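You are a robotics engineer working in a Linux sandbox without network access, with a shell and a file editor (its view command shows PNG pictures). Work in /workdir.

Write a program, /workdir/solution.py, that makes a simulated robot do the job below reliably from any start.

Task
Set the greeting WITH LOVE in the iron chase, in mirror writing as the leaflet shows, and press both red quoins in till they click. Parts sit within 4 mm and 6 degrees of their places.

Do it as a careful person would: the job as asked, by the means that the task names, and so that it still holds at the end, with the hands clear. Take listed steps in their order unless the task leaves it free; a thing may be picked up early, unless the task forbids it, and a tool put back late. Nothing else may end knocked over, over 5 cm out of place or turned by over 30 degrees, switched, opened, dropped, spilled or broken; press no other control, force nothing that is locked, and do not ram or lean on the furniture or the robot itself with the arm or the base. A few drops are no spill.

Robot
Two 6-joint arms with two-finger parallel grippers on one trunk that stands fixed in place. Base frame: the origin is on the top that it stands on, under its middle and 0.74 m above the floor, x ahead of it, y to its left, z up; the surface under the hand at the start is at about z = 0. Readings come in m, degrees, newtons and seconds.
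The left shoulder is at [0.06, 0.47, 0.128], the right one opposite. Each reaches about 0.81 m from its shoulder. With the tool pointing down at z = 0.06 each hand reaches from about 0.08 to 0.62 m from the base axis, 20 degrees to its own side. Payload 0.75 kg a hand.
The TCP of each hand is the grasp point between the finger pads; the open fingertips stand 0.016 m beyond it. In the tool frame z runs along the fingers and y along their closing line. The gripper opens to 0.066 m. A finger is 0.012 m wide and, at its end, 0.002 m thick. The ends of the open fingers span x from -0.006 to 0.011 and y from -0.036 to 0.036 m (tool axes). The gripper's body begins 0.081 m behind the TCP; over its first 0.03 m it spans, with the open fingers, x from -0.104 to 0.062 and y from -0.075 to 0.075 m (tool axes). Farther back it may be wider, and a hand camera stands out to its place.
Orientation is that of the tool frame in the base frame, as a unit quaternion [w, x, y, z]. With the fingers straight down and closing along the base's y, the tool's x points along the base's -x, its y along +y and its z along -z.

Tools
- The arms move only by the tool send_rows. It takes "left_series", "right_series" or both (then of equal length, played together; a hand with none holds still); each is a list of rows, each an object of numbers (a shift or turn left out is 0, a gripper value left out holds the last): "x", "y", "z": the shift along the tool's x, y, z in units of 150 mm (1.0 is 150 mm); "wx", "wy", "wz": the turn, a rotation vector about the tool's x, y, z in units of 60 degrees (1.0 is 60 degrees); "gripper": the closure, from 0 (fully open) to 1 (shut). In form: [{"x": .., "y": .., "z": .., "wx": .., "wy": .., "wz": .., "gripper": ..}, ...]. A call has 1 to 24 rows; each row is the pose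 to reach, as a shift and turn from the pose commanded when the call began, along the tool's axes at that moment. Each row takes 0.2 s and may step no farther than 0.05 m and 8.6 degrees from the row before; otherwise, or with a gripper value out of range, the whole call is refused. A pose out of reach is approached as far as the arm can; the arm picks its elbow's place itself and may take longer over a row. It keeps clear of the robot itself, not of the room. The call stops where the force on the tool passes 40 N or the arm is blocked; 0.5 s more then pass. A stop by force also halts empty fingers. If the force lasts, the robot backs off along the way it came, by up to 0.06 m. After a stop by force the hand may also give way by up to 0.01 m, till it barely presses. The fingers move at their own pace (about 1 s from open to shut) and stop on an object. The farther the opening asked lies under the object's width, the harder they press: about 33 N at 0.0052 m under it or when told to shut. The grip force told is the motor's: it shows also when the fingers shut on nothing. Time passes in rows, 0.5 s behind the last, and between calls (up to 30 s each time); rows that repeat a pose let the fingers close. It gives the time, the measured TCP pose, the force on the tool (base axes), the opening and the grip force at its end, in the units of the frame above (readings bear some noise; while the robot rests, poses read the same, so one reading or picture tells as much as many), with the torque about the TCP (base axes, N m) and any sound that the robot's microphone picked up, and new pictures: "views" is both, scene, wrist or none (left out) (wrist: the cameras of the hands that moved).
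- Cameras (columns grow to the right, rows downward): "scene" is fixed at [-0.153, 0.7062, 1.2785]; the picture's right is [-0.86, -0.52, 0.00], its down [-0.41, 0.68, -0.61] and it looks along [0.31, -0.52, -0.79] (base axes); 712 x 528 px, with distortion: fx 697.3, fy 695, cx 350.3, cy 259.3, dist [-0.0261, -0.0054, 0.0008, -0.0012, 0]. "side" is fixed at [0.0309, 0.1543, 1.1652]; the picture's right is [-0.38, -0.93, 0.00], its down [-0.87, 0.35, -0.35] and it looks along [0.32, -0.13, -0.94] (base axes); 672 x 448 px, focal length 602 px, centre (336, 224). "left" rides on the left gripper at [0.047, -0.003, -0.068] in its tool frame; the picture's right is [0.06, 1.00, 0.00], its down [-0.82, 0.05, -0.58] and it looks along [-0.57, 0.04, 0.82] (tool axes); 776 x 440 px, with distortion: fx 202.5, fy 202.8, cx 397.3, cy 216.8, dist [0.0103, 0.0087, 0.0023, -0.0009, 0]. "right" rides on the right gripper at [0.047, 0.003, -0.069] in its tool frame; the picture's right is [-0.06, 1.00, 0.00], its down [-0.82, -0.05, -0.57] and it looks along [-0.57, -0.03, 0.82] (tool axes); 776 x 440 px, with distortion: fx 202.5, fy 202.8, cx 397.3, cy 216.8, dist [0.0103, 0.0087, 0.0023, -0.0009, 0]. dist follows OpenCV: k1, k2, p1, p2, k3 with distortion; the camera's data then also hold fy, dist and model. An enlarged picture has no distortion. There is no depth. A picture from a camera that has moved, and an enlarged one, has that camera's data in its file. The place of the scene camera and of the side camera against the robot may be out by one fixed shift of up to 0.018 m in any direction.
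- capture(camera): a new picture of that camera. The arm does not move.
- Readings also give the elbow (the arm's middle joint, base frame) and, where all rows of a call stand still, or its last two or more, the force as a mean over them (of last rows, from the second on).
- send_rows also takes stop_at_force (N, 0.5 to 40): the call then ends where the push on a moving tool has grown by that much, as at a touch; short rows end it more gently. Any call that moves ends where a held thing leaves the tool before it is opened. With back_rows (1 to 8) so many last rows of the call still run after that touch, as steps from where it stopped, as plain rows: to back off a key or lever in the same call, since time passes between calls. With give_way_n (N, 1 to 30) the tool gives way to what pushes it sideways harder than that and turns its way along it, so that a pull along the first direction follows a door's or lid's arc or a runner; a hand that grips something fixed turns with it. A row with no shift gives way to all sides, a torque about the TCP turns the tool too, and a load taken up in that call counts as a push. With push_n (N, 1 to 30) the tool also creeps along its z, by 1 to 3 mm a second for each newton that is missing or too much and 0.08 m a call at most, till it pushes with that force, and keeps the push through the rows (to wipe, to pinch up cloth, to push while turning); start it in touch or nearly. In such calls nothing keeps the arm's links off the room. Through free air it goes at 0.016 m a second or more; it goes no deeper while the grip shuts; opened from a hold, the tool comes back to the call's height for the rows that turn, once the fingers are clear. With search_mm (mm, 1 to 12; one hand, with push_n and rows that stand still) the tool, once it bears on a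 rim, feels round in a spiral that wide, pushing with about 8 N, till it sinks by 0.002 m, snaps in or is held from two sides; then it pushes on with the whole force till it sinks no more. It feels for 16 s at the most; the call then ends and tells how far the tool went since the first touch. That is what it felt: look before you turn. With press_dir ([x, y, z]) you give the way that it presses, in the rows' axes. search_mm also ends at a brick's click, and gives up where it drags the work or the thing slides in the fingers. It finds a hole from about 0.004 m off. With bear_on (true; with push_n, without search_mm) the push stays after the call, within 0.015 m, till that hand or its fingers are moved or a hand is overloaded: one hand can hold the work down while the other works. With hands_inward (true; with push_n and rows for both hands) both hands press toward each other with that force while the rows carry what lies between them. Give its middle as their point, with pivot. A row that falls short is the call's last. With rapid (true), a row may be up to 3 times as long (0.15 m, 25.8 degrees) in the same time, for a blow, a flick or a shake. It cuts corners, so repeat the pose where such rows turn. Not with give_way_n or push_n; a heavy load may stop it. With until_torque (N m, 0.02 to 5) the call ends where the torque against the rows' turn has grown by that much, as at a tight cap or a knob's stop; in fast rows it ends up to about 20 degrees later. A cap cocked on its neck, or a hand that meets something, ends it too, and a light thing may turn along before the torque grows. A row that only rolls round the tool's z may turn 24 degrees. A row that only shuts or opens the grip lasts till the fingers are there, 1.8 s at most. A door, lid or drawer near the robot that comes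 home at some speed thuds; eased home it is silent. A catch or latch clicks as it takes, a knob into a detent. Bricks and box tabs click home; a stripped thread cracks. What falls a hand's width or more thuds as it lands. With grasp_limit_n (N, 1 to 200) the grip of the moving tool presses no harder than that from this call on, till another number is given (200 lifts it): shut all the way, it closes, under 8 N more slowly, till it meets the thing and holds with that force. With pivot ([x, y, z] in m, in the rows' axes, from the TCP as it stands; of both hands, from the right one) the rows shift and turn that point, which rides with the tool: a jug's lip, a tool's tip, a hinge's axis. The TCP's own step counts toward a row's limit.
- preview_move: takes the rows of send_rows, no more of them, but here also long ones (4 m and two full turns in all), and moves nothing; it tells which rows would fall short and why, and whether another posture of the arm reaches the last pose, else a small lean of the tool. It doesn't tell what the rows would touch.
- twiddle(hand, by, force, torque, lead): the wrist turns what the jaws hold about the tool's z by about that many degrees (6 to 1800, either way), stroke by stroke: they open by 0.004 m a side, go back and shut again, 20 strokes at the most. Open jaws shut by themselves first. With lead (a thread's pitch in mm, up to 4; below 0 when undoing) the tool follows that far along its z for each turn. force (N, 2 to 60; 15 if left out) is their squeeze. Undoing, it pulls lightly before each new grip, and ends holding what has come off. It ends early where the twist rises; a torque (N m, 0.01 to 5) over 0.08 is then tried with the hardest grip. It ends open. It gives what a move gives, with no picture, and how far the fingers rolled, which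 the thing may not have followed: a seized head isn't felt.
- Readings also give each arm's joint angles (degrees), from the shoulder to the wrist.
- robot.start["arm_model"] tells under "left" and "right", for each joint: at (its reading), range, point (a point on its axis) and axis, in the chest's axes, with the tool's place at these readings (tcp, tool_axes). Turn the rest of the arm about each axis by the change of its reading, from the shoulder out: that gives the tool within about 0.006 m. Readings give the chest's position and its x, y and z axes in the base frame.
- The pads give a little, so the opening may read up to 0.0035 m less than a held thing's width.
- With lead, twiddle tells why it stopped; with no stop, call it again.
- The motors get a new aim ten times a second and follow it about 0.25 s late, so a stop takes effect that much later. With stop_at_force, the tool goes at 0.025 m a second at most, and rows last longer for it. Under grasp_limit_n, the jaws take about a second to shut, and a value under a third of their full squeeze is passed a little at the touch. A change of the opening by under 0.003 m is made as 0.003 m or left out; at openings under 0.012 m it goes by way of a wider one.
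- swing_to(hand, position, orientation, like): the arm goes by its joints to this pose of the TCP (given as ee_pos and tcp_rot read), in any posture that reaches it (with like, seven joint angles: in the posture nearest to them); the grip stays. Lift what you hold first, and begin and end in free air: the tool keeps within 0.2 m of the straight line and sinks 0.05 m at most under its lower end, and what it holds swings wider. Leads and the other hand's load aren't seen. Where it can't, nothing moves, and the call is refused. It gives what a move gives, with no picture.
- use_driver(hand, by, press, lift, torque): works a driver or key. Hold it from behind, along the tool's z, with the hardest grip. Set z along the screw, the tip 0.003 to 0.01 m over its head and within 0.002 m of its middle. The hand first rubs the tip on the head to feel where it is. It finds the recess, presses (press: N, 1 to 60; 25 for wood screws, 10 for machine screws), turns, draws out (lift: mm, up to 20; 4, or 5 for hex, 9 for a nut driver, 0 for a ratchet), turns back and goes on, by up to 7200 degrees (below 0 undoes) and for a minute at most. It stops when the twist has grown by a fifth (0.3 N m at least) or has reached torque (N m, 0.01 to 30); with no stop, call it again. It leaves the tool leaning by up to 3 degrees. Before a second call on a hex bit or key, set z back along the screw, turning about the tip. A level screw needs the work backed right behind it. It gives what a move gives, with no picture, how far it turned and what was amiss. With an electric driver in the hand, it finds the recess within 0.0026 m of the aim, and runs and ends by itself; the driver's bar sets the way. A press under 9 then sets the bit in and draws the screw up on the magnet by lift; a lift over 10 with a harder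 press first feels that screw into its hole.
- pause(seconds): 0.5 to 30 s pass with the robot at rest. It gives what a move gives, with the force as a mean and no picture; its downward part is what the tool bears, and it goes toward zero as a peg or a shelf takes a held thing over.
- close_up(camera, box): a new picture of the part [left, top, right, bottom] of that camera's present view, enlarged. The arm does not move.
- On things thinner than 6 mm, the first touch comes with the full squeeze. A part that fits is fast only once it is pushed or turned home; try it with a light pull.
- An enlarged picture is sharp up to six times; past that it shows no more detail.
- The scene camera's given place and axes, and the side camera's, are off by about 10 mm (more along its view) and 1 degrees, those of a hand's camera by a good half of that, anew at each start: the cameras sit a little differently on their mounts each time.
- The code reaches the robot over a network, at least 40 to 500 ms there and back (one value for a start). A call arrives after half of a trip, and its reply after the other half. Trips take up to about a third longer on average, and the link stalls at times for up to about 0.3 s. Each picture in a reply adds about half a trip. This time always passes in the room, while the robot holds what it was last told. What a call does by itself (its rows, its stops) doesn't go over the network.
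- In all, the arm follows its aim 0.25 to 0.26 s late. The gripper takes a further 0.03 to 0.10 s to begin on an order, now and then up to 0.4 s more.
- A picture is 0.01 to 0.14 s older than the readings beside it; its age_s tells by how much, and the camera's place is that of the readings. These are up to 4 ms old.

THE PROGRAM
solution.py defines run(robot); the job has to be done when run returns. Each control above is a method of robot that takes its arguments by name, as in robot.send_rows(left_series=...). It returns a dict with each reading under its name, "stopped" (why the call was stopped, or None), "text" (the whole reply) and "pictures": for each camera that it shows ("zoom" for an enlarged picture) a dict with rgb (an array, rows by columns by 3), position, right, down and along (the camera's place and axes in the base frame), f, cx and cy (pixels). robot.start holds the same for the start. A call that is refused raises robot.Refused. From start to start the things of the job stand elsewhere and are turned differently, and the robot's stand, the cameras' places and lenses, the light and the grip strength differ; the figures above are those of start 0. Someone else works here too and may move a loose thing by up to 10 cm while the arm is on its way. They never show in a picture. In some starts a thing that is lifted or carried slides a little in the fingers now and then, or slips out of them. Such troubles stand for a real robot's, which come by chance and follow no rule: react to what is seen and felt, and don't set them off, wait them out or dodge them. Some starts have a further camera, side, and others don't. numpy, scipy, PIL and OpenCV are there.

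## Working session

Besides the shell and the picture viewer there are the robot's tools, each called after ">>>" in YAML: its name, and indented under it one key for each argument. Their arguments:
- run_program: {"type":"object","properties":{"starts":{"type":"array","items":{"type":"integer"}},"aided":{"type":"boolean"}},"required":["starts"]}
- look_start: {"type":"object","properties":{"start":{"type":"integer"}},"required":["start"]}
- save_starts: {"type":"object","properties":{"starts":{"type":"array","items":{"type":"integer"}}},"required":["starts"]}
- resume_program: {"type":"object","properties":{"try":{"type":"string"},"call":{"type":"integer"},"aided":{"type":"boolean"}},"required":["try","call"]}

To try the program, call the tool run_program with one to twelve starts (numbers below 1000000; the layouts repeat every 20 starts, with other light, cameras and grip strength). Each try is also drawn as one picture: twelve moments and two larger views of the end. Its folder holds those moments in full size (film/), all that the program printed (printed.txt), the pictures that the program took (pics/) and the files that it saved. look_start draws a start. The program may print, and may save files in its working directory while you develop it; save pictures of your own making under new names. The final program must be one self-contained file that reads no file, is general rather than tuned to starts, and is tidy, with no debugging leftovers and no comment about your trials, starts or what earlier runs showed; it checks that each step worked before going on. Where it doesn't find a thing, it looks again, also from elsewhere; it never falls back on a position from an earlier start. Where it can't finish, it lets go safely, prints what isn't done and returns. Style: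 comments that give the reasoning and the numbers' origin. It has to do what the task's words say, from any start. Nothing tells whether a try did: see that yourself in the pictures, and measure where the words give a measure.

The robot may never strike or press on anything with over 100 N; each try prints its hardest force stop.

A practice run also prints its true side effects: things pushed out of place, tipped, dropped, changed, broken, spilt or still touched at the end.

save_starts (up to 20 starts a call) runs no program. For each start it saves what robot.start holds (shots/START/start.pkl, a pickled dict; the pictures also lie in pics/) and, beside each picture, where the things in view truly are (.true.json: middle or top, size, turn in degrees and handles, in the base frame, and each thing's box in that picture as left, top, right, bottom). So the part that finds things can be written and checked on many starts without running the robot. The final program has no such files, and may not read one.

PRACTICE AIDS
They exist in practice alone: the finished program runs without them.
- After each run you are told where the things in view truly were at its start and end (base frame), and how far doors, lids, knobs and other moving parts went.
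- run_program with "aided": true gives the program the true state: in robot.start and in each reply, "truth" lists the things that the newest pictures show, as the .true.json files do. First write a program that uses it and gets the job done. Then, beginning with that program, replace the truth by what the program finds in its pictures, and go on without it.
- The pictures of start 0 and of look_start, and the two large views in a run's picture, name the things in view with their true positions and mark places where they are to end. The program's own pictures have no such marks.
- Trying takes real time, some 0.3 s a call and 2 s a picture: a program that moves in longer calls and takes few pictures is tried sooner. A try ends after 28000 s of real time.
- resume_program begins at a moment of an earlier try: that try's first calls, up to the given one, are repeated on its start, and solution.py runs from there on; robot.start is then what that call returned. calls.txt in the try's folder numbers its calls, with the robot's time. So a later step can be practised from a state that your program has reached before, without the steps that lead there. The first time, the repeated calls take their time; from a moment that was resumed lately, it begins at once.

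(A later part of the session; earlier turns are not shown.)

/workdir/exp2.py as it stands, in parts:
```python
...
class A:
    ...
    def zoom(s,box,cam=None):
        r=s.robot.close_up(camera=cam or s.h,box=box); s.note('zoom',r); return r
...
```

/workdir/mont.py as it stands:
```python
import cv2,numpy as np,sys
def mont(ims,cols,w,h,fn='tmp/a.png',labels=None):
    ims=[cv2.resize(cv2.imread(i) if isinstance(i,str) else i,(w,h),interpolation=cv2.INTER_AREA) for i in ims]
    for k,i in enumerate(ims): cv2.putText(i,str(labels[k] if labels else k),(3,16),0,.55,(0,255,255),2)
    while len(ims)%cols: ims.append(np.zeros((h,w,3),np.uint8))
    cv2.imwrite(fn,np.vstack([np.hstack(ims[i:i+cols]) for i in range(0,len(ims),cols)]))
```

>>> run_program:
  starts: [127,124,70,71,72,73,74,75,76,77,78,79]

```text
start 127: the program ran to its end; ended at 1050 s after 903 calls; force stops 0; side effects: none; picture: runs/037_start127/film.png
truly, at the start (base frame, m): iron chase middle [0.35, -0.217, 0.017], turned -90.0 degrees; wooden spacing bar middle [0.485, -0.217, 0.023], turned -90.0 degrees; letter o block middle [0.393, -0.049, 0.021], turned 122.0 degrees; letter t block middle [0.441, -0.189, 0.021], turned 91.0 degrees; heart block middle [0.212, 0.018, 0.021], turned -90.0 degrees; letter w block middle [0.215, -0.221, 0.021], turned -47.0 degrees; letter e block middle [0.497, 0.044, 0.021], turned -162.0 degrees; letter v block middle [0.21, -0.124, 0.021], turned -176.0 degrees; letter h block middle [0.243, -0.477, 0.021], turned 153.0 degrees; letter l block middle [0.237, -0.279, 0.021], turned 170.0 degrees; hexagon block middle [0.348, -0.464, 0.021], turned -97.0 degrees; letter i block middle [0.499, -0.354, 0.021], turned 81.0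 degrees; red spring quoin middle [0.247, -0.354, 0.019], turned -38.0 degrees; red spring quoin middle [0.172, -0.408, 0.011], turned -28.0 degrees; brown spacer strip middle [0.455, 0.387, 0.021], turned -90.0 degrees; teal back cover middle [0.35, 0.387, 0.037], turned -90.0 degrees
truly, at the end (base frame, m): iron chase middle [0.35, -0.217, 0.017], turned -90.0 degrees; wooden spacing bar middle [0.35, -0.217, 0.022], turned -90.0 degrees; letter o block middle [0.321, -0.232, 0.028], turned -90.0 degrees; letter t block middle [0.379, -0.234, 0.028], turned -90.0 degrees; heart block middle [0.32, -0.289, 0.028], turned -90.0 degrees; letter w block middle [0.379, -0.284, 0.028], turned -90.0 degrees; letter e block middle [0.32, -0.168, 0.028], turned -90.0 degrees; letter v block middle [0.321, -0.198, 0.028], turned -90.0 degrees; letter h block middle [0.379, -0.204, 0.028], turned 90.0 degrees; letter l block middle [0.321, -0.262, 0.028], turned -90.0 degrees; hexagon block middle [0.379, -0.171, 0.028], turned -90.0 degrees; letter i block middle [0.379, -0.256, 0.028], turned -90.0 degrees; red spring quoin middle [0.379, -0.142, 0.026], turned -90.0 degrees; red spring quoin middle [0.321, -0.142, 0.026], turned -90.0 degrees; green project board middle [0.38, -0.217, 0.009], turned -90.0 degrees; brown spacer strip middle [0.455, 0.387, 0.021], turned -90.0 degrees
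Done: the greeting is set and both quoins have clicked.

start 124: the program ran to its end; ended at 929 s after 756 calls; force stops 0; side effects: none; picture: runs/037_start124/film.png
truly, at the start (base frame, m): iron chase middle [0.35, -0.217, 0.017], turned -90.0 degrees; wooden spacing bar middle [0.485, -0.217, 0.023], turned -90.0 degrees; letter o block middle [0.146, -0.178, 0.012], turned -111.0 degrees; letter t block middle [0.498, 0.064, 0.021], turned 59.0 degrees; heart block middle [0.395, 0.028, 0.021], turned -174.0 degrees; letter w block middle [0.241, -0.234, 0.021], turned -163.0 degrees; letter e block middle [0.419, -0.066, 0.021], turned -77.0 degrees; letter v block middle [0.205, -0.092, 0.021], turned 136.0 degrees; letter h block middle [0.183, -0.428, 0.016], turned 8.0 degrees; letter l block middle [0.216, -0.331, 0.021], turned 56.0 degrees; hexagon block middle [0.279, -0.439, 0.021], turned 45.0 degrees; letter i block middle [0.434, -0.354, 0.021], turned -157.0 degrees; red spring quoin middle [0.478, -0.395, 0.019], turned -163.0 degrees; red spring quoin middle [0.187, -0.477, 0.015], turned 82.0 degrees; letter k block middle [0.27, 0.018, 0.021], turned -85.0 degrees; letter f block middle [0.344, -0.377, 0.021], turned -88.0 degrees
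truly, at the end (base frame, m): iron chase middle [0.35, -0.218, 0.017], turned -90.0 degrees; wooden spacing bar middle [0.35, -0.218, 0.022], turned -90.0 degrees; letter o block middle [0.32, -0.233, 0.028], turned -90.0 degrees; letter t block middle [0.379, -0.234, 0.028], turned -90.0 degrees; heart block middle [0.32, -0.29, 0.028], turned -90.0 degrees; letter w block middle [0.379, -0.285, 0.028], turned -90.0 degrees; letter e block middle [0.32, -0.168, 0.028], turned -90.0 degrees; letter v block middle [0.32, -0.198, 0.028], turned -90.0 degrees; letter h block middle [0.379, -0.204, 0.028], turned 90.0 degrees; letter l block middle [0.32, -0.263, 0.028], turned -90.0 degrees; hexagon block middle [0.379, -0.172, 0.028], turned 90.0 degrees; letter i block middle [0.379, -0.257, 0.028], turned -90.0 degrees; red spring quoin middle [0.321, -0.142, 0.026], turned -90.0 degrees; red spring quoin middle [0.379, -0.142, 0.026], turned 91.0 degrees; green project board middle [0.38, -0.217, 0.009], turned -90.0 degrees; letter f block middle [0.344, -0.377, 0.021], turned -88.0 degrees
Done: the greeting is set and both quoins have clicked.

start 70: the program ran to its end; ended at 1064 s after 894 calls; force stops 0; side effects: none; picture: runs/037_start70/film.png
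truly, at the start (base frame, m): iron chase middle [0.35, -0.217, 0.017], turned -90.0 degrees; wooden spacing bar middle [0.485, -0.217, 0.023], turned -90.0 degrees; letter o block middle [0.252, -0.377, 0.021], turned 75.0 degrees; letter t block middle [0.345, 0.057, 0.021], turned -36.0 degrees; heart block middle [0.205, -0.137, 0.021], turned 25.0 degrees; letter w block middle [0.333, -0.046, 0.021], turned 10.0 degrees; letter e block middle [0.223, -0.02, 0.021], turned -172.0 degrees; letter v block middle [0.19, -0.294, 0.018], turned 153.0 degrees; letter h block middle [0.26, -0.491, 0.021], turned 118.0 degrees; letter l block middle [0.073, -0.254, 0.012], turned -93.0 degrees; hexagon block middle [0.504, -0.485, 0.021], turned 76.0 degrees; letter i block middle [0.159, -0.383, 0.012], turned -178.0 degrees; red spring quoin middle [0.537, -0.412, 0.019], turned 46.0 degrees; red spring quoin middle [0.441, -0.464, 0.019], turned -1.0 degrees; brown spacer strip middle [0.455, 0.387, 0.021], turned -90.0 degrees; teal front cover middle [0.428, 0.582, 0.024], turned -90.0 degrees
truly, at the end (base frame, m): iron chase middle [0.35, -0.218, 0.017], turned -90.0 degrees; wooden spacing bar middle [0.35, -0.218, 0.022], turned -90.0 degrees; letter o block middle [0.321, -0.233, 0.028], turned 90.0 degrees; letter t block middle [0.379, -0.234, 0.028], turned -90.0 degrees; heart block middle [0.32, -0.29, 0.028], turned -90.0 degrees; letter w block middle [0.379, -0.285, 0.028], turned -90.0 degrees; letter e block middle [0.32, -0.168, 0.028], turned -90.0 degrees; letter v block middle [0.32, -0.198, 0.028], turned -90.0 degrees; letter h block middle [0.379, -0.204, 0.028], turned 90.0 degrees; letter l block middle [0.32, -0.263, 0.028], turned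 -90.0 degrees; hexagon block middle [0.379, -0.172, 0.028], turned 90.0 degrees; letter i block middle [0.379, -0.257, 0.028], turned -90.0 degrees; red spring quoin middle [0.379, -0.142, 0.026], turned -90.0 degrees; red spring quoin middle [0.321, -0.142, 0.026], turned 90.0 degrees; green project board middle [0.38, -0.217, 0.009], turned -90.0 degrees; letter f block middle [0.344, -0.377, 0.021], turned -88.0 degrees
Trying again: that grip is out of reach
Done: the greeting is set and both quoins have clicked.

start 71: the program ran to its end; ended at 1579 s after 1102 calls; force stops 0; side effects: none; picture: runs/037_start71/film.png
truly, at the start (base frame, m): iron chase middle [0.35, -0.217, 0.017], turned -90.0 degrees; wooden spacing bar middle [0.485, -0.217, 0.023], turned -90.0 degrees; letter o block middle [0.252, -0.225, 0.021], turned 27.0 degrees; letter t block middle [0.347, 0.055, 0.021], turned -45.0 degrees; heart block middle [0.194, -0.034, 0.019], turned -144.0 degrees; letter w block middle [0.397, -0.074, 0.021], turned -88.0 degrees; letter e block middle [0.235, -0.149, 0.021], turned -65.0 degrees; letter v block middle [0.392, -0.433, 0.021], turned 72.0 degrees; letter h block middle [0.184, -0.344, 0.016], turned 176.0 degrees; letter l block middle [0.377, -0.494, 0.021], turned 32.0 degrees; hexagon block middle [0.505, -0.423, 0.021], turned 5.0 degrees; letter i block middle [0.474, -0.485, 0.021], turned 178.0 degrees; red spring quoin middle [0.205, -0.484, 0.019], turned 110.0 degrees; red spring quoin middle [0.552, -0.481, 0.019], turned 48.0 degrees; letter f block middle [0.344, -0.377, 0.021], turned -88.0 degrees; brown spacer strip middle [0.455, 0.387, 0.021], turned -90.0 degrees
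truly, at the end (base frame, m): iron chase middle [0.35, -0.218, 0.017], turned -90.0 degrees; wooden spacing bar middle [0.35, -0.218, 0.022], turned 90.0 degrees; letter o block middle [0.32, -0.233, 0.028], turned -90.0 degrees; letter t block middle [0.379, -0.234, 0.028], turned -90.0 degrees; heart block middle [0.32, -0.29, 0.028], turned -90.0 degrees; letter w block middle [0.379, -0.285, 0.028], turned -90.0 degrees; letter e block middle [0.32, -0.168, 0.028], turned -90.0 degrees; letter v block middle [0.32, -0.198, 0.028], turned -90.0 degrees; letter h block middle [0.379, -0.204, 0.028], turned -90.0 degrees; letter l block middle [0.32, -0.263, 0.028], turned -90.0 degrees; hexagon block middle [0.379, -0.172, 0.028], turned 90.0 degrees; letter i block middle [0.379, -0.257, 0.028], turned -90.0 degrees; red spring quoin middle [0.379, -0.142, 0.026], turned -91.0 degrees; red spring quoin middle [0.32, -0.142, 0.026], turned 90.0 degrees; green project board middle [0.38, -0.217, 0.009], turned -90.0 degrees; letter f block middle [0.344, -0.377, 0.021], turned -88.0 degrees
Trying again: it does not lie in its place
Trying again: that grip is out of reach
Trying again: the arm stopped: stopped in row 11 (right hand): the held thing left the tool; the commanded pose is now the measured one
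Trying again: the grip has the wrong width
Done: the greeting is set and both quoins have clicked.

start 72: the program ran to its end; ended at 956 s after 727 calls; force stops 0; side effects: none; picture: runs/037_start72/film.png
truly, at the start (base frame, m): iron chase middle [0.35, -0.217, 0.017], turned -90.0 degrees; wooden spacing bar middle [0.485, -0.217, 0.023], turned -90.0 degrees; letter o block middle [0.248, -0.053, 0.021], turned 61.0 degrees; letter t block middle [0.181, -0.311, 0.012], turned 13.0 degrees; heart block middle [0.357, -0.004, 0.021], turned 107.0 degrees; letter w block middle [0.225, -0.115, 0.021], turned 111.0 degrees; letter e block middle [0.416, 0.065, 0.021], turned 168.0 degrees; letter v block middle [0.535, -0.214, 0.021], turned 20.0 degrees; letter h block middle [0.208, -0.234, 0.021], turned -146.0 degrees; letter l block middle [0.236, -0.477, 0.021], turned 57.0 degrees; hexagon block middle [0.482, -0.43, 0.021], turned -155.0 degrees; letter i block middle [0.381, -0.499, 0.021], turned -51.0 degrees; red spring quoin middle [0.46, -0.499, 0.019], turned 90.0 degrees; red spring quoin middle [0.226, -0.415, 0.019], turned -11.0 degrees; letter f block middle [0.344, -0.377, 0.021], turned -88.0 degrees; brown spacer strip middle [0.455, 0.387, 0.021], turned -90.0 degrees
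truly, at the end (base frame, m): iron chase middle [0.35, -0.218, 0.017], turned -90.0 degrees; wooden spacing bar middle [0.35, -0.218, 0.022], turned 90.0 degrees; letter o block middle [0.32, -0.233, 0.028], turned 90.0 degrees; letter t block middle [0.379, -0.234, 0.028], turned -90.0 degrees; heart block middle [0.32, -0.29, 0.028], turned -90.0 degrees; letter w block middle [0.379, -0.285, 0.028], turned -90.0 degrees; letter e block middle [0.32, -0.168, 0.028], turned -90.0 degrees; letter v block middle [0.32, -0.198, 0.028], turned -90.0 degrees; letter h block middle [0.379, -0.204, 0.028], turned 90.0 degrees; letter l block middle [0.32, -0.263, 0.028], turned -90.0 degrees; hexagon block middle [0.379, -0.172, 0.028], turned 90.0 degrees; letter i block middle [0.379, -0.257, 0.028], turned 90.0 degrees; red spring quoin middle [0.379, -0.142, 0.026], turned 91.0 degrees; red spring quoin middle [0.321, -0.142, 0.026], turned 91.0 degrees; green project board middle [0.38, -0.217, 0.009], turned -90.0 degrees; letter f block middle [0.344, -0.377, 0.021], turned -88.0 degrees
Done: the greeting is set and both quoins have clicked.

start 73: the program ran to its end; ended at 887 s after 713 calls; force stops 0; side effects: none; picture: runs/037_start73/film.png
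truly, at the start (base frame, m): iron chase middle [0.324, -0.208, 0.017], turned -88.0 degrees; wooden spacing bar middle [0.459, -0.204, 0.023], turned -88.0 degrees; letter o block middle [0.173, -0.059, 0.021], turned 132.0 degrees; letter t block middle [0.47, 0.065, 0.021], turned -179.0 degrees; heart block middle [0.213, -0.191, 0.021], turned -81.0 degrees; letter w block middle [0.201, -0.13, 0.021], turned 119.0 degrees; letter e block middle [0.404, 0.055, 0.021], turned 86.0 degrees; letter v block middle [0.182, -0.4, 0.021], turned 171.0 degrees; letter h block middle [0.489, -0.468, 0.021], turned 73.0 degrees; letter l block middle [0.269, -0.351, 0.021], turned 29.0 degrees; hexagon block middle [0.503, -0.232, 0.021], turned -93.0 degrees; letter i block middle [0.474, -0.379, 0.021], turned -9.0 degrees; red spring quoin middle [0.523, -0.416, 0.019], turned -6.0 degrees; red spring quoin middle [0.211, -0.28, 0.019], turned -120.0 degrees; letter k block middle [0.237, 0.024, 0.021], turned -83.0 degrees; letter f block middle [0.323, -0.368, 0.021], turned -86.0 degrees
truly, at the end (base frame, m): iron chase middle [0.324, -0.209, 0.017], turned -88.0 degrees; wooden spacing bar middle [0.324, -0.209, 0.022], turned -88.0 degrees; letter o block middle [0.295, -0.225, 0.028], turned -88.0 degrees; letter t block middle [0.354, -0.224, 0.028], turned -88.0 degrees; heart block middle [0.297, -0.282, 0.028], turned -88.0 degrees; letter w block middle [0.356, -0.275, 0.028], turned -88.0 degrees; letter e block middle [0.293, -0.16, 0.028], turned -88.0 degrees; letter v block middle [0.294, -0.19, 0.028], turned -88.0 degrees; letter h block middle [0.353, -0.194, 0.028], turned -88.0 degrees; letter l block middle [0.296, -0.255, 0.028],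 turned -88.0 degrees; hexagon block middle [0.352, -0.162, 0.028], turned -88.0 degrees; letter i block middle [0.355, -0.247, 0.028], turned -88.0 degrees; red spring quoin middle [0.351, -0.132, 0.026], turned -89.0 degrees; red spring quoin middle [0.292, -0.134, 0.026], turned -89.0 degrees; green project board middle [0.354, -0.208, 0.009], turned -88.0 degrees; letter f block middle [0.323, -0.369, 0.021], turned -86.0 degrees
Done: the greeting is set and both quoins have clicked.

start 74: the program ran to its end; ended at 1186 s after 1053 calls; force stops 0; side effects: none; picture: runs/037_start74/film.png
truly, at the start (base frame, m): iron chase middle [0.35, -0.217, 0.017], turned -90.0 degrees; wooden spacing bar middle [0.485, -0.217, 0.023], turned -90.0 degrees; letter o block middle [0.235, -0.071, 0.021], turned 27.0 degrees; letter t block middle [0.372, 0.075, 0.018], turned 54.0 degrees; heart block middle [0.177, -0.218, 0.012], turned 68.0 degrees; letter w block middle [0.39, 0.016, 0.021], turned 170.0 degrees; letter e block middle [0.471, 0.029, 0.021], turned -73.0 degrees; letter v block middle [0.315, -0.054, 0.021], turned -110.0 degrees; letter h block middle [0.236, -0.209, 0.021], turned 168.0 degrees; letter l block middle [0.194, -0.335, 0.019], turned -47.0 degrees; hexagon block middle [0.219, -0.274, 0.021], turned -111.0 degrees; letter i block middle [0.491, -0.335, 0.021], turned 87.0 degrees; red spring quoin middle [0.217, -0.45, 0.019], turned -73.0 degrees; red spring quoin middle [0.37, -0.461, 0.019], turned -63.0 degrees; letter k block middle [0.27, 0.018, 0.021], turned -85.0 degrees; letter f block middle [0.344, -0.377, 0.021], turned -88.0 degrees
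truly, at the end (base frame, m): iron chase middle [0.35, -0.218, 0.017], turned -90.0 degrees; wooden spacing bar middle [0.35, -0.217, 0.022], turned -90.0 degrees; letter o block middle [0.321, -0.233, 0.028], turned -90.0 degrees; letter t block middle [0.379, -0.234, 0.028], turned -90.0 degrees; heart block middle [0.32, -0.29, 0.028], turned -90.0 degrees; letter w block middle [0.379, -0.285, 0.028], turned -90.0 degrees; letter e block middle [0.321, -0.168, 0.028], turned -90.0 degrees; letter v block middle [0.321, -0.198, 0.028], turned -90.0 degrees; letter h block middle [0.379, -0.204, 0.028], turned -90.0 degrees; letter l block middle [0.321, -0.263, 0.028], turned -90.0 degrees; hexagon block middle [0.379, -0.171, 0.028], turned 90.0 degrees; letter i block middle [0.379, -0.257, 0.028], turned -90.0 degrees; red spring quoin middle [0.321, -0.142, 0.026], turned -89.0 degrees; red spring quoin middle [0.379, -0.142, 0.026], turned -90.0 degrees; letter f block middle [0.344, -0.377, 0.021], turned -88.0 degrees; green project board middle [0.38, -0.217, 0.009], turned -90.0 degrees
Trying again: it is no longer as it was seen
Trying again: the arm stopped: out of reach
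Trying again: the arm stopped: out of reach
Done: the greeting is set and both quoins have clicked.

start 75: the program ran to its end; ended at 968 s after 686 calls; force stops 0; side effects: none; picture: runs/037_start75/film.png
truly, at the start (base frame, m): iron chase middle [0.35, -0.217, 0.017], turned -90.0 degrees; wooden spacing bar middle [0.485, -0.217, 0.023], turned -90.0 degrees; letter o block middle [0.485, 0.006, 0.021], turned 160.0 degrees; letter t block middle [0.217, -0.285, 0.021], turned 15.0 degrees; heart block middle [0.335, 0.047, 0.021], turned 48.0 degrees; letter w block middle [0.187, -0.133, 0.018], turned 39.0 degrees; letter e block middle [0.433, 0.015, 0.021], turned -4.0 degrees; letter v block middle [0.392, -0.432, 0.021], turned 125.0 degrees; letter h block middle [0.253, -0.216, 0.021], turned -101.0 degrees; letter l block middle [0.484, -0.398, 0.021], turned 67.0 degrees; hexagon block middle [0.156, -0.294, 0.012], turned -133.0 degrees; letter i block middle [0.413, -0.498, 0.021], turned 126.0 degrees; red spring quoin middle [0.29, -0.422, 0.019], turned -87.0 degrees; red spring quoin middle [0.469, -0.484, 0.019], turned 92.0 degrees; letter f block middle [0.344, -0.377, 0.021], turned -88.0 degrees; brown spacer strip middle [0.455, 0.387, 0.021], turned -90.0 degrees
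truly, at the end (base frame, m): iron chase middle [0.35, -0.217, 0.017], turned -90.0 degrees; wooden spacing bar middle [0.35, -0.218, 0.022], turned -90.0 degrees; letter o block middle [0.321, -0.232, 0.028], turned -90.0 degrees; letter t block middle [0.379, -0.234, 0.028], turned -90.0 degrees; heart block middle [0.32, -0.289, 0.028], turned -90.0 degrees; letter w block middle [0.379, -0.284, 0.028], turned -90.0 degrees; letter e block middle [0.321, -0.168, 0.028], turned -90.0 degrees; letter v block middle [0.321, -0.198, 0.028], turned -90.0 degrees; letter h block middle [0.379, -0.204, 0.028], turned 90.0 degrees; letter l block middle [0.321, -0.262, 0.028], turned -90.0 degrees; hexagon block middle [0.379, -0.171, 0.028], turned -90.0 degrees; letter i block middle [0.379, -0.256, 0.028], turned 90.0 degrees; red spring quoin middle [0.379, -0.142, 0.026], turned -90.0 degrees; red spring quoin middle [0.321, -0.142, 0.026], turned 90.0 degrees; green project board middle [0.38, -0.217, 0.009], turned -90.0 degrees; letter f block middle [0.344, -0.377, 0.021], turned -88.0 degrees
Done: the greeting is set and both quoins have clicked.

start 76: the program ran to its end; ended at 967 s after 703 calls; force stops 0; side effects: none; picture: runs/037_start76/film.png
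truly, at the start (base frame, m): iron chase middle [0.35, -0.217, 0.017], turned -90.0 degrees; wooden spacing bar middle [0.485, -0.217, 0.023], turned -90.0 degrees; letter o block middle [0.163, -0.001, 0.012], turned 25.0 degrees; letter t block middle [0.433, 0.044, 0.021], turned -66.0 degrees; heart block middle [0.498, 0.016, 0.021], turned 76.0 degrees; letter w block middle [0.366, 0.065, 0.021], turned -121.0 degrees; letter e block middle [0.253, -0.129, 0.021], turned 173.0 degrees; letter v block middle [0.422, -0.49, 0.021], turned -87.0 degrees; letter h block middle [0.191, -0.433, 0.018], turned 90.0 degrees; letter l block middle [0.335, -0.486, 0.021], turned 24.0 degrees; hexagon block middle [0.521, -0.367, 0.021], turned -52.0 degrees; letter i block middle [0.23, -0.32, 0.021], turned -160.0 degrees; red spring quoin middle [0.397, -0.439, 0.019], turned -97.0 degrees; red spring quoin middle [0.515, -0.475, 0.019], turned 100.0 degrees; letter k block middle [0.27, 0.018, 0.021], turned -85.0 degrees; letter f block middle [0.344, -0.377, 0.021], turned -88.0 degrees
truly, at the end (base frame, m): iron chase middle [0.35, -0.218, 0.017], turned -90.0 degrees; wooden spacing bar middle [0.35, -0.218, 0.022], turned -90.0 degrees; letter o block middle [0.321, -0.233, 0.028], turned 90.0 degrees; letter t block middle [0.379, -0.234, 0.028], turned -90.0 degrees; heart block middle [0.32, -0.29, 0.028], turned -90.0 degrees; letter w block middle [0.379, -0.285, 0.028], turned -90.0 degrees; letter e block middle [0.321, -0.168, 0.028], turned -90.0 degrees; letter v block middle [0.321, -0.198, 0.028], turned -90.0 degrees; letter h block middle [0.379, -0.204, 0.028], turned -90.0 degrees; letter l block middle [0.32, -0.263, 0.028], turned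 -90.0 degrees; hexagon block middle [0.379, -0.172, 0.028], turned 90.0 degrees; letter i block middle [0.379, -0.257, 0.028], turned -90.0 degrees; red spring quoin middle [0.379, -0.142, 0.026], turned -89.0 degrees; red spring quoin middle [0.321, -0.142, 0.026], turned 91.0 degrees; green project board middle [0.38, -0.217, 0.009], turned -90.0 degrees; letter f block middle [0.344, -0.377, 0.021], turned -88.0 degrees
Trying again: it is no longer as it was seen
Done: the greeting is set and both quoins have clicked.

start 77: the program ran to its end; ended at 941 s after 754 calls; force stops 0; side effects: none; picture: runs/037_start77/film.png
truly, at the start (base frame, m): iron chase middle [0.27, -0.219, 0.017], turned 55.0 degrees; wooden spacing bar middle [0.477, -0.21, 0.023], turned -90.0 degrees; letter o block middle [0.371, 0.066, 0.021], turned 18.0 degrees; letter t block middle [0.427, -0.174, 0.021], turned -13.0 degrees; heart block middle [0.436, 0.041, 0.021], turned -70.0 degrees; letter w block middle [0.529, -0.178, 0.021], turned 171.0 degrees; letter e block middle [0.184, -0.024, 0.019], turned 64.0 degrees; letter v block middle [0.174, -0.388, 0.017], turned 120.0 degrees; letter h block middle [0.301, -0.45, 0.021], turned 81.0 degrees; letter l block middle [0.277, -0.392, 0.021], turned -159.0 degrees; hexagon block middle [0.429, -0.295, 0.021], turned 61.0 degrees; letter i block middle [0.223, -0.407, 0.021], turned -178.0 degrees; red spring quoin middle [0.439, -0.37, 0.019], turned 58.0 degrees; red spring quoin middle [0.413, -0.426, 0.019], turned -47.0 degrees; brown spacer strip middle [0.455, 0.387, 0.021], turned -90.0 degrees; letter f block middle [0.336, -0.37, 0.021], turned -88.0 degrees
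truly, at the end (base frame, m): iron chase middle [0.27, -0.218, 0.017], turned 55.0 degrees; wooden spacing bar middle [0.27, -0.219, 0.022], turned -125.0 degrees; letter o block middle [0.303, -0.223, 0.028], turned 55.0 degrees; letter t block middle [0.255, -0.188, 0.028], turned 55.0 degrees; heart block middle [0.335, -0.176, 0.028], turned 55.0 degrees; letter w block middle [0.284, -0.147, 0.028], turned 55.0 degrees; letter e block middle [0.266, -0.276, 0.028], turned 56.0 degrees; letter v block middle [0.283, -0.251, 0.028], turned 55.0 degrees; letter h block middle [0.238, -0.213, 0.028], turned -125.0 degrees; letter l block middle [0.32, -0.198, 0.028], turned 55.0 degrees; hexagon block middle [0.22, -0.24, 0.028], turned 55.0 degrees; letter i block middle [0.268, -0.17, 0.028], turned -125.0 degrees; red spring quoin middle [0.251, -0.297, 0.026], turned 55.0 degrees; red spring quoin middle [0.203, -0.264, 0.026], turned -126.0 degrees; green project board middle [0.372, -0.21, 0.009], turned -90.0 degrees; letter f block middle [0.336, -0.37, 0.021], turned -88.0 degrees
truly, parts that move: light switch rocker turns from -7 (shut) to 7 (open) degrees: 7 at the start, 7 to 7 on the way, 7 at the end
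Trying again: that grip is out of reach
Done: the greeting is set and both quoins have clicked.

start 78: the program ran to its end; ended at 855 s after 682 calls; force stops 0; side effects: none; picture: runs/037_start78/film.png
truly, at the start (base frame, m): iron chase middle [0.35, -0.217, 0.017], turned -90.0 degrees; wooden spacing bar middle [0.485, -0.217, 0.023], turned -90.0 degrees; letter o block middle [0.196, -0.064, 0.02], turned 48.0 degrees; letter t block middle [0.22, -0.127, 0.021], turned 169.0 degrees; heart block middle [0.273, -0.055, 0.021], turned 100.0 degrees; letter w block middle [0.335, -0.071, 0.021], turned 100.0 degrees; letter e block middle [0.444, 0.065, 0.021], turned -72.0 degrees; letter v block middle [0.439, -0.486, 0.021], turned -50.0 degrees; letter h block middle [0.335, -0.47, 0.021], turned -173.0 degrees; letter l block middle [0.215, -0.281, 0.021], turned 15.0 degrees; hexagon block middle [0.206, -0.384, 0.021], turned 34.0 degrees; letter i block middle [0.536, -0.214, 0.021], turned 155.0 degrees; red spring quoin middle [0.217, -0.465, 0.019], turned 7.0 degrees; red spring quoin middle [0.424, -0.403, 0.019], turned -136.0 degrees; brown spacer strip middle [0.455, 0.387, 0.021], turned -90.0 degrees; teal back cover middle [0.35, 0.387, 0.037], turned -90.0 degrees
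truly, at the end (base frame, m): iron chase middle [0.35, -0.218, 0.017], turned -90.0 degrees; wooden spacing bar middle [0.35, -0.218, 0.022], turned -90.0 degrees; letter o block middle [0.32, -0.233, 0.028], turned 90.0 degrees; letter t block middle [0.379, -0.234, 0.028], turned -90.0 degrees; heart block middle [0.32, -0.29, 0.028], turned -90.0 degrees; letter w block middle [0.379, -0.285, 0.028], turned -90.0 degrees; letter e block middle [0.32, -0.168, 0.028], turned -90.0 degrees; letter v block middle [0.32, -0.198, 0.028], turned -90.0 degrees; letter h block middle [0.379, -0.204, 0.028], turned 90.0 degrees; letter l block middle [0.32, -0.263, 0.028], turned -90.0 degrees; hexagon block middle [0.379, -0.171, 0.028], turned 90.0 degrees; letter i block middle [0.379, -0.257, 0.028], turned 90.0 degrees; red spring quoin middle [0.379, -0.142, 0.026], turned 89.0 degrees; red spring quoin middle [0.32, -0.142, 0.026], turned -89.0 degrees; brown spacer strip middle [0.455, 0.387, 0.021], turned -90.0 degrees; green project board middle [0.38, -0.217, 0.009], turned -90.0 degrees
Done: the greeting is set and both quoins have clicked.

start 79: the program ran to its end; ended at 1185 s after 982 calls; force stops 0; side effects: none; picture: runs/037_start79/film.png
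truly, at the start (base frame, m): iron chase middle [0.35, -0.217, 0.017], turned -90.0 degrees; wooden spacing bar middle [0.485, -0.217, 0.023], turned -90.0 degrees; letter o block middle [0.135, -0.185, 0.012], turned 152.0 degrees; letter t block middle [0.474, 0.016, 0.021], turned -178.0 degrees; heart block middle [0.273, -0.076, 0.021], turned 15.0 degrees; letter w block middle [0.228, -0.141, 0.021], turned 109.0 degrees; letter e block middle [0.354, -0.054, 0.021], turned -140.0 degrees; letter v block middle [0.235, -0.446, 0.021], turned 166.0 degrees; letter h block middle [0.222, -0.218, 0.021], turned 163.0 degrees; letter l block middle [0.108, -0.348, 0.012], turned 175.0 degrees; hexagon block middle [0.235, -0.361, 0.021], turned -138.0 degrees; letter i block middle [0.441, -0.317, 0.021], turned 177.0 degrees; red spring quoin middle [0.53, -0.414, 0.019], turned -126.0 degrees; red spring quoin middle [0.339, -0.493, 0.019], turned 74.0 degrees; brown spacer strip middle [0.455, 0.387, 0.021], turned -90.0 degrees; teal back cover middle [0.35, 0.387, 0.037], turned -90.0 degrees
truly, at the end (base frame, m): iron chase middle [0.35, -0.217, 0.017], turned -90.0 degrees; wooden spacing bar middle [0.35, -0.218, 0.022], turned 90.0 degrees; letter o block middle [0.32, -0.232, 0.028], turned 90.0 degrees; letter t block middle [0.379, -0.234, 0.028], turned -90.0 degrees; heart block middle [0.32, -0.289, 0.028], turned -90.0 degrees; letter w block middle [0.379, -0.284, 0.028], turned -90.0 degrees; letter e block middle [0.32, -0.168, 0.028], turned -90.0 degrees; letter v block middle [0.32, -0.198, 0.028], turned -90.0 degrees; letter h block middle [0.379, -0.204, 0.028], turned 90.0 degrees; letter l block middle [0.32, -0.262, 0.028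], turned -90.0 degrees; hexagon block middle [0.379, -0.171, 0.028], turned 90.0 degrees; letter i block middle [0.379, -0.256, 0.028], turned 90.0 degrees; red spring quoin middle [0.379, -0.142, 0.026], turned 90.0 degrees; red spring quoin middle [0.321, -0.142, 0.026], turned 92.0 degrees; green project board middle [0.38, -0.217, 0.009], turned -90.0 degrees; brown spacer strip middle [0.455, 0.387, 0.021], turned -90.0 degrees
Trying again: it does not lie in its place
Trying again: it does not lie in its place
Trying again: it does not lie in its place
Done: the greeting is set and both quoins have clicked.
```

```bash
cd /workdir && md5sum solution.py tmp/final_b.py runs/037_start*/solution.py | awk '{print $1}' | sort | uniq -c; head -c 600 runs/037_start71/calls.txt; echo; for d in runs/037_*; do echo "$d: $(grep -ciE 'snap|click' $d/calls.txt) $(tr '\n' '|' < $d/printed.txt | cut -c1-260)"; done; ls runs/037_start79/film
```

```text
     14 c079b4cafe3ff3b33e5754eb80c62857
1 1.2 s swing_to
2 1.6 s preview_move
3 1.9 s preview_move
4 4.5 s send_rows
5 4.9 s close_up
6 5.6 s preview_move
7 5.9 s preview_move
8 8.7 s send_rows
9 9.0 s close_up
10 9.5 s preview_move
11 9.8 s preview_move
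12 12.0 s send_rows
13 12.3 s close_up
14 12.8 s preview_move
15 13.1 s preview_move
16 15.2 s send_rows
17 15.5 s close_up
18 15.9 s preview_move
19 16.3 s preview_move
20 20.3 s send_rows
21 20.6 s close_up
22 21.1 s preview_move
23 21.4 s preview_move
24 23.6 s send_rows
25 23.9 s close_up
26 24.3 s preview_move
27 24.6 s preview_move
28 27.2 s send_rows
29 27.6 s close_up
30 28.
runs/037_start124: 0 Done: the greeting is set and both quoins have clicked.|
runs/037_start127: 0 Done: the greeting is set and both quoins have clicked.|
runs/037_start70: 0 Trying again: that grip is out of reach|Done: the greeting is set and both quoins have clicked.|
runs/037_start71: 0 Trying again: it does not lie in its place|Trying again: that grip is out of reach|Trying again: the arm stopped: stopped in row 11 (right hand): the held thing left the tool; the commanded pose is now the measured one|Trying again: the grip has the wrong widt
runs/037_start72: 0 Done: the greeting is set and both quoins have clicked.|
runs/037_start73: 0 Done: the greeting is set and both quoins have clicked.|
runs/037_start74: 0 Trying again: it is no longer as it was seen|Trying again: the arm stopped: out of reach|Trying again: the arm stopped: out of reach|Done: the greeting is set and both quoins have clicked.|
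runs/037_start75: 0 Done: the greeting is set and both quoins have clicked.|
runs/037_start76: 0 Trying again: it is no longer as it was seen|Done: the greeting is set and both quoins have clicked.|
runs/037_start77: 0 Trying again: that grip is out of reach|Done: the greeting is set and both quoins have clicked.|
runs/037_start78: 0 Done: the greeting is set and both quoins have clicked.|
runs/037_start79: 0 Trying again: it does not lie in its place|Trying again: it does not lie in its place|Trying again: it does not lie in its place|Done: the greeting is set and both quoins have clicked.|
00_0s.png
01_44s.png
02_97s.png
03_139s.png
04_196s.png
05_283s.png
06_393s.png
07_542s.png
08_744s.png
09_873s.png
10_1019s.png
11_1185s.png
```

View /workdir/runs/037_start71/film.png

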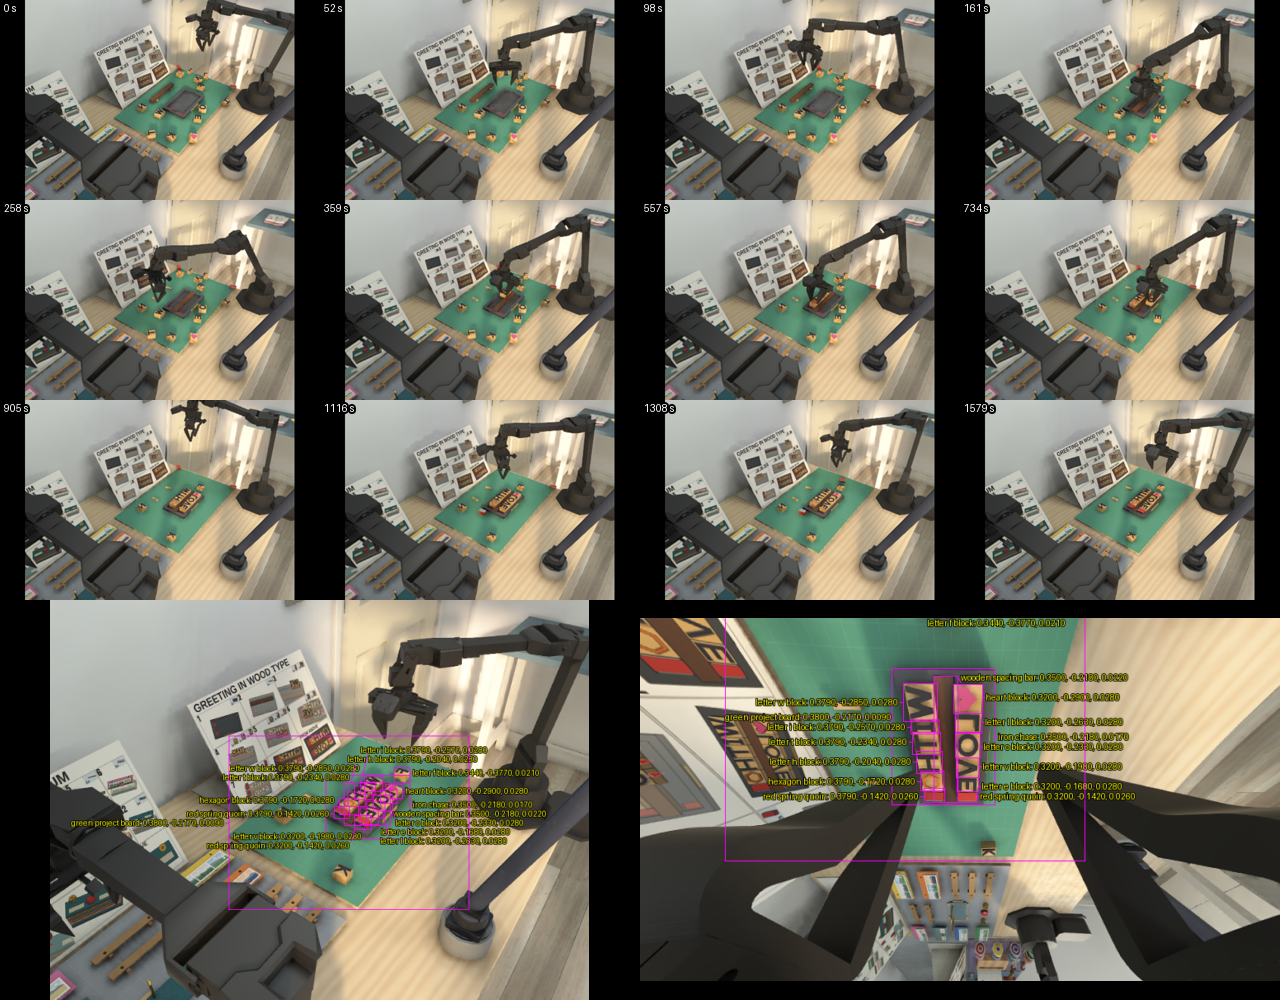

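```bash
cd /workdir && python - <<'E'
import glob,cv2
from mont import mont
ims=[];lab=[]
for s in (127,124,70,71,72,73,74,75,76,77,78,79):
    fs=sorted(glob.glob(f'runs/037_start{s}/pics/*zoom.png'),key=lambda f:int(f.split('/')[-1].split('_')[0]))
    ims.append(cv2.imread(fs[-1])); lab.append(str(s))
mont(ims,4,480,272,labels=lab)
E
```

```text
(no output)
```

View /workdir/tmp/a.png

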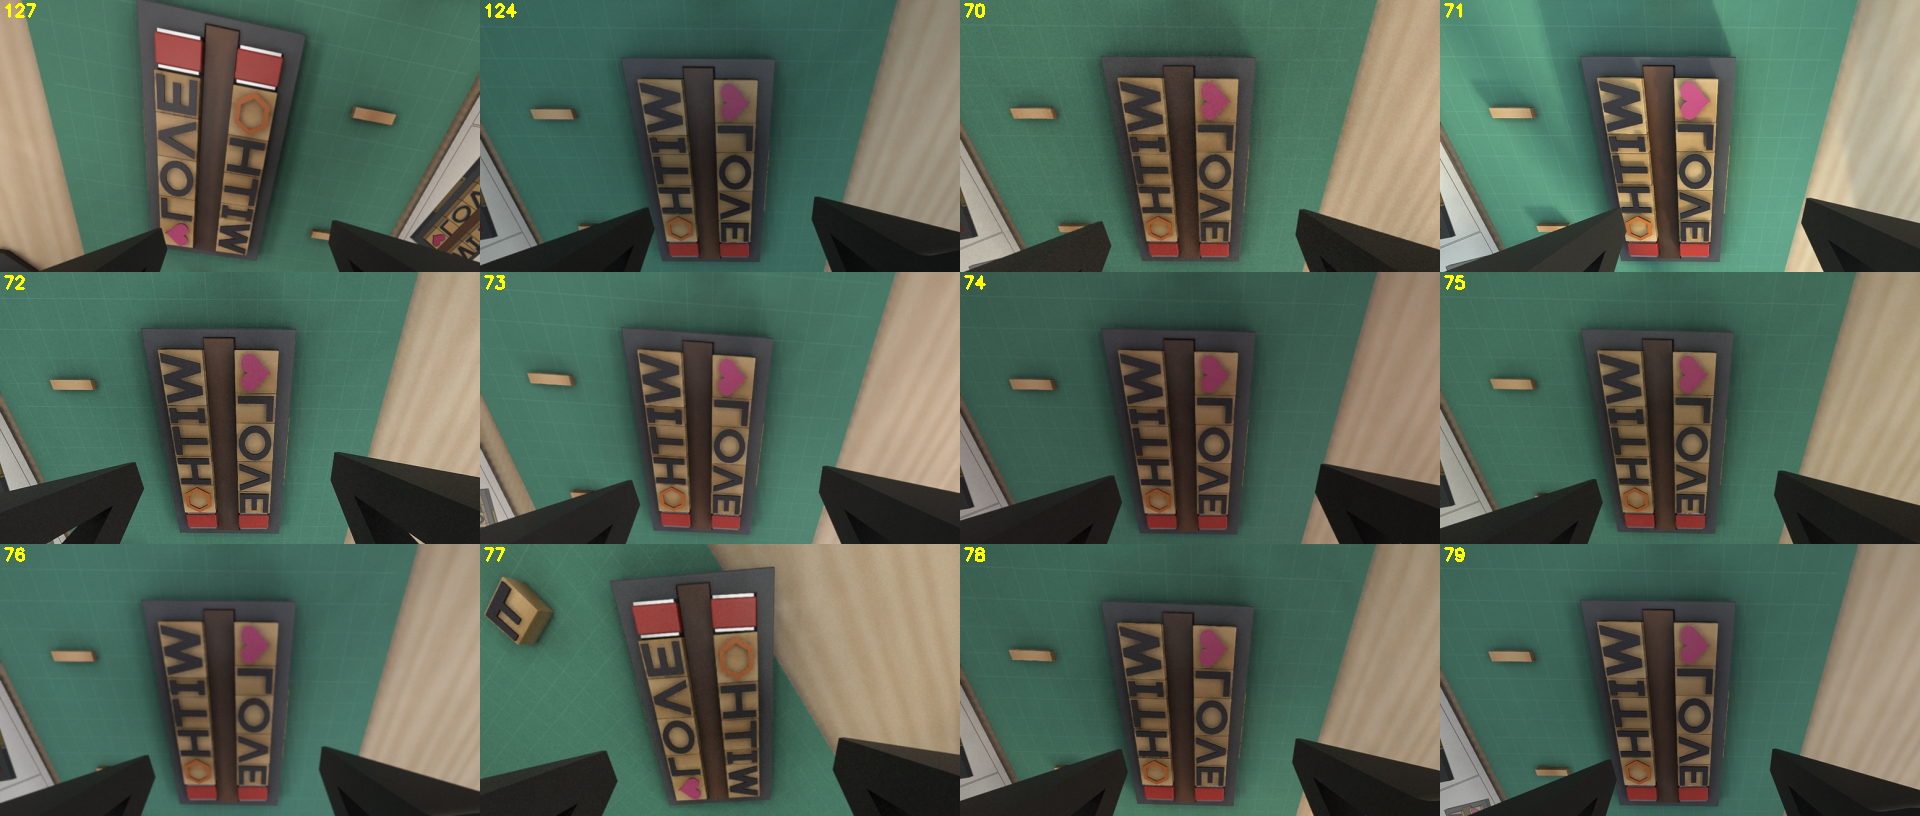

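```bash
cd /workdir && md5sum solution.py tmp/final_b.py && python -m py_compile solution.py && wc -l solution.py && grep -nE "open\(|imwrite|pickle|truth|TRUTH|LOG" solution.py | head; ls; ls -d */ | head -50
```

```text
c079b4cafe3ff3b33e5754eb80c62857  solution.py
c079b4cafe3ff3b33e5754eb80c62857  tmp/final_b.py
2125 solution.py
__pycache__
build.sh
core.py
core_old.py
e31.py
e32.py
e33.py
e34.py
e35.py
exp2.py
exp_base.py
fit1.py
fit2.py
fit3.py
g1.py
g2.py
id1.py
id2.py
lab.py
log.txt
mont.py
off.py
pics
plot.py
ref.py
replay.py
runs
shots
show.py
solution.py
src
st1.py
start0
sub.py
summ.py
t1.py
t10.py
t11.py
t12.py
t13.py
t14.py
t15.py
t16.py
t17.py
t18.py
t19.py
t2.py
t20.py
t21.py
t22.py
t23.py
t24.py
t25.py
t26.py
t27.py
t28.py
t29.py
t3.py
t30.py
t31.py
t32.py
t33.py
t34.py
t35.py
t36.py
t37.py
t38.py
t39.py
t4.py
t40.py
t5.py
t6.py
t7.py
t8.py
t9.py
tmp
tr.sh
__pycache__/
pics/
runs/
shots/
src/
start0/
tmp/
```

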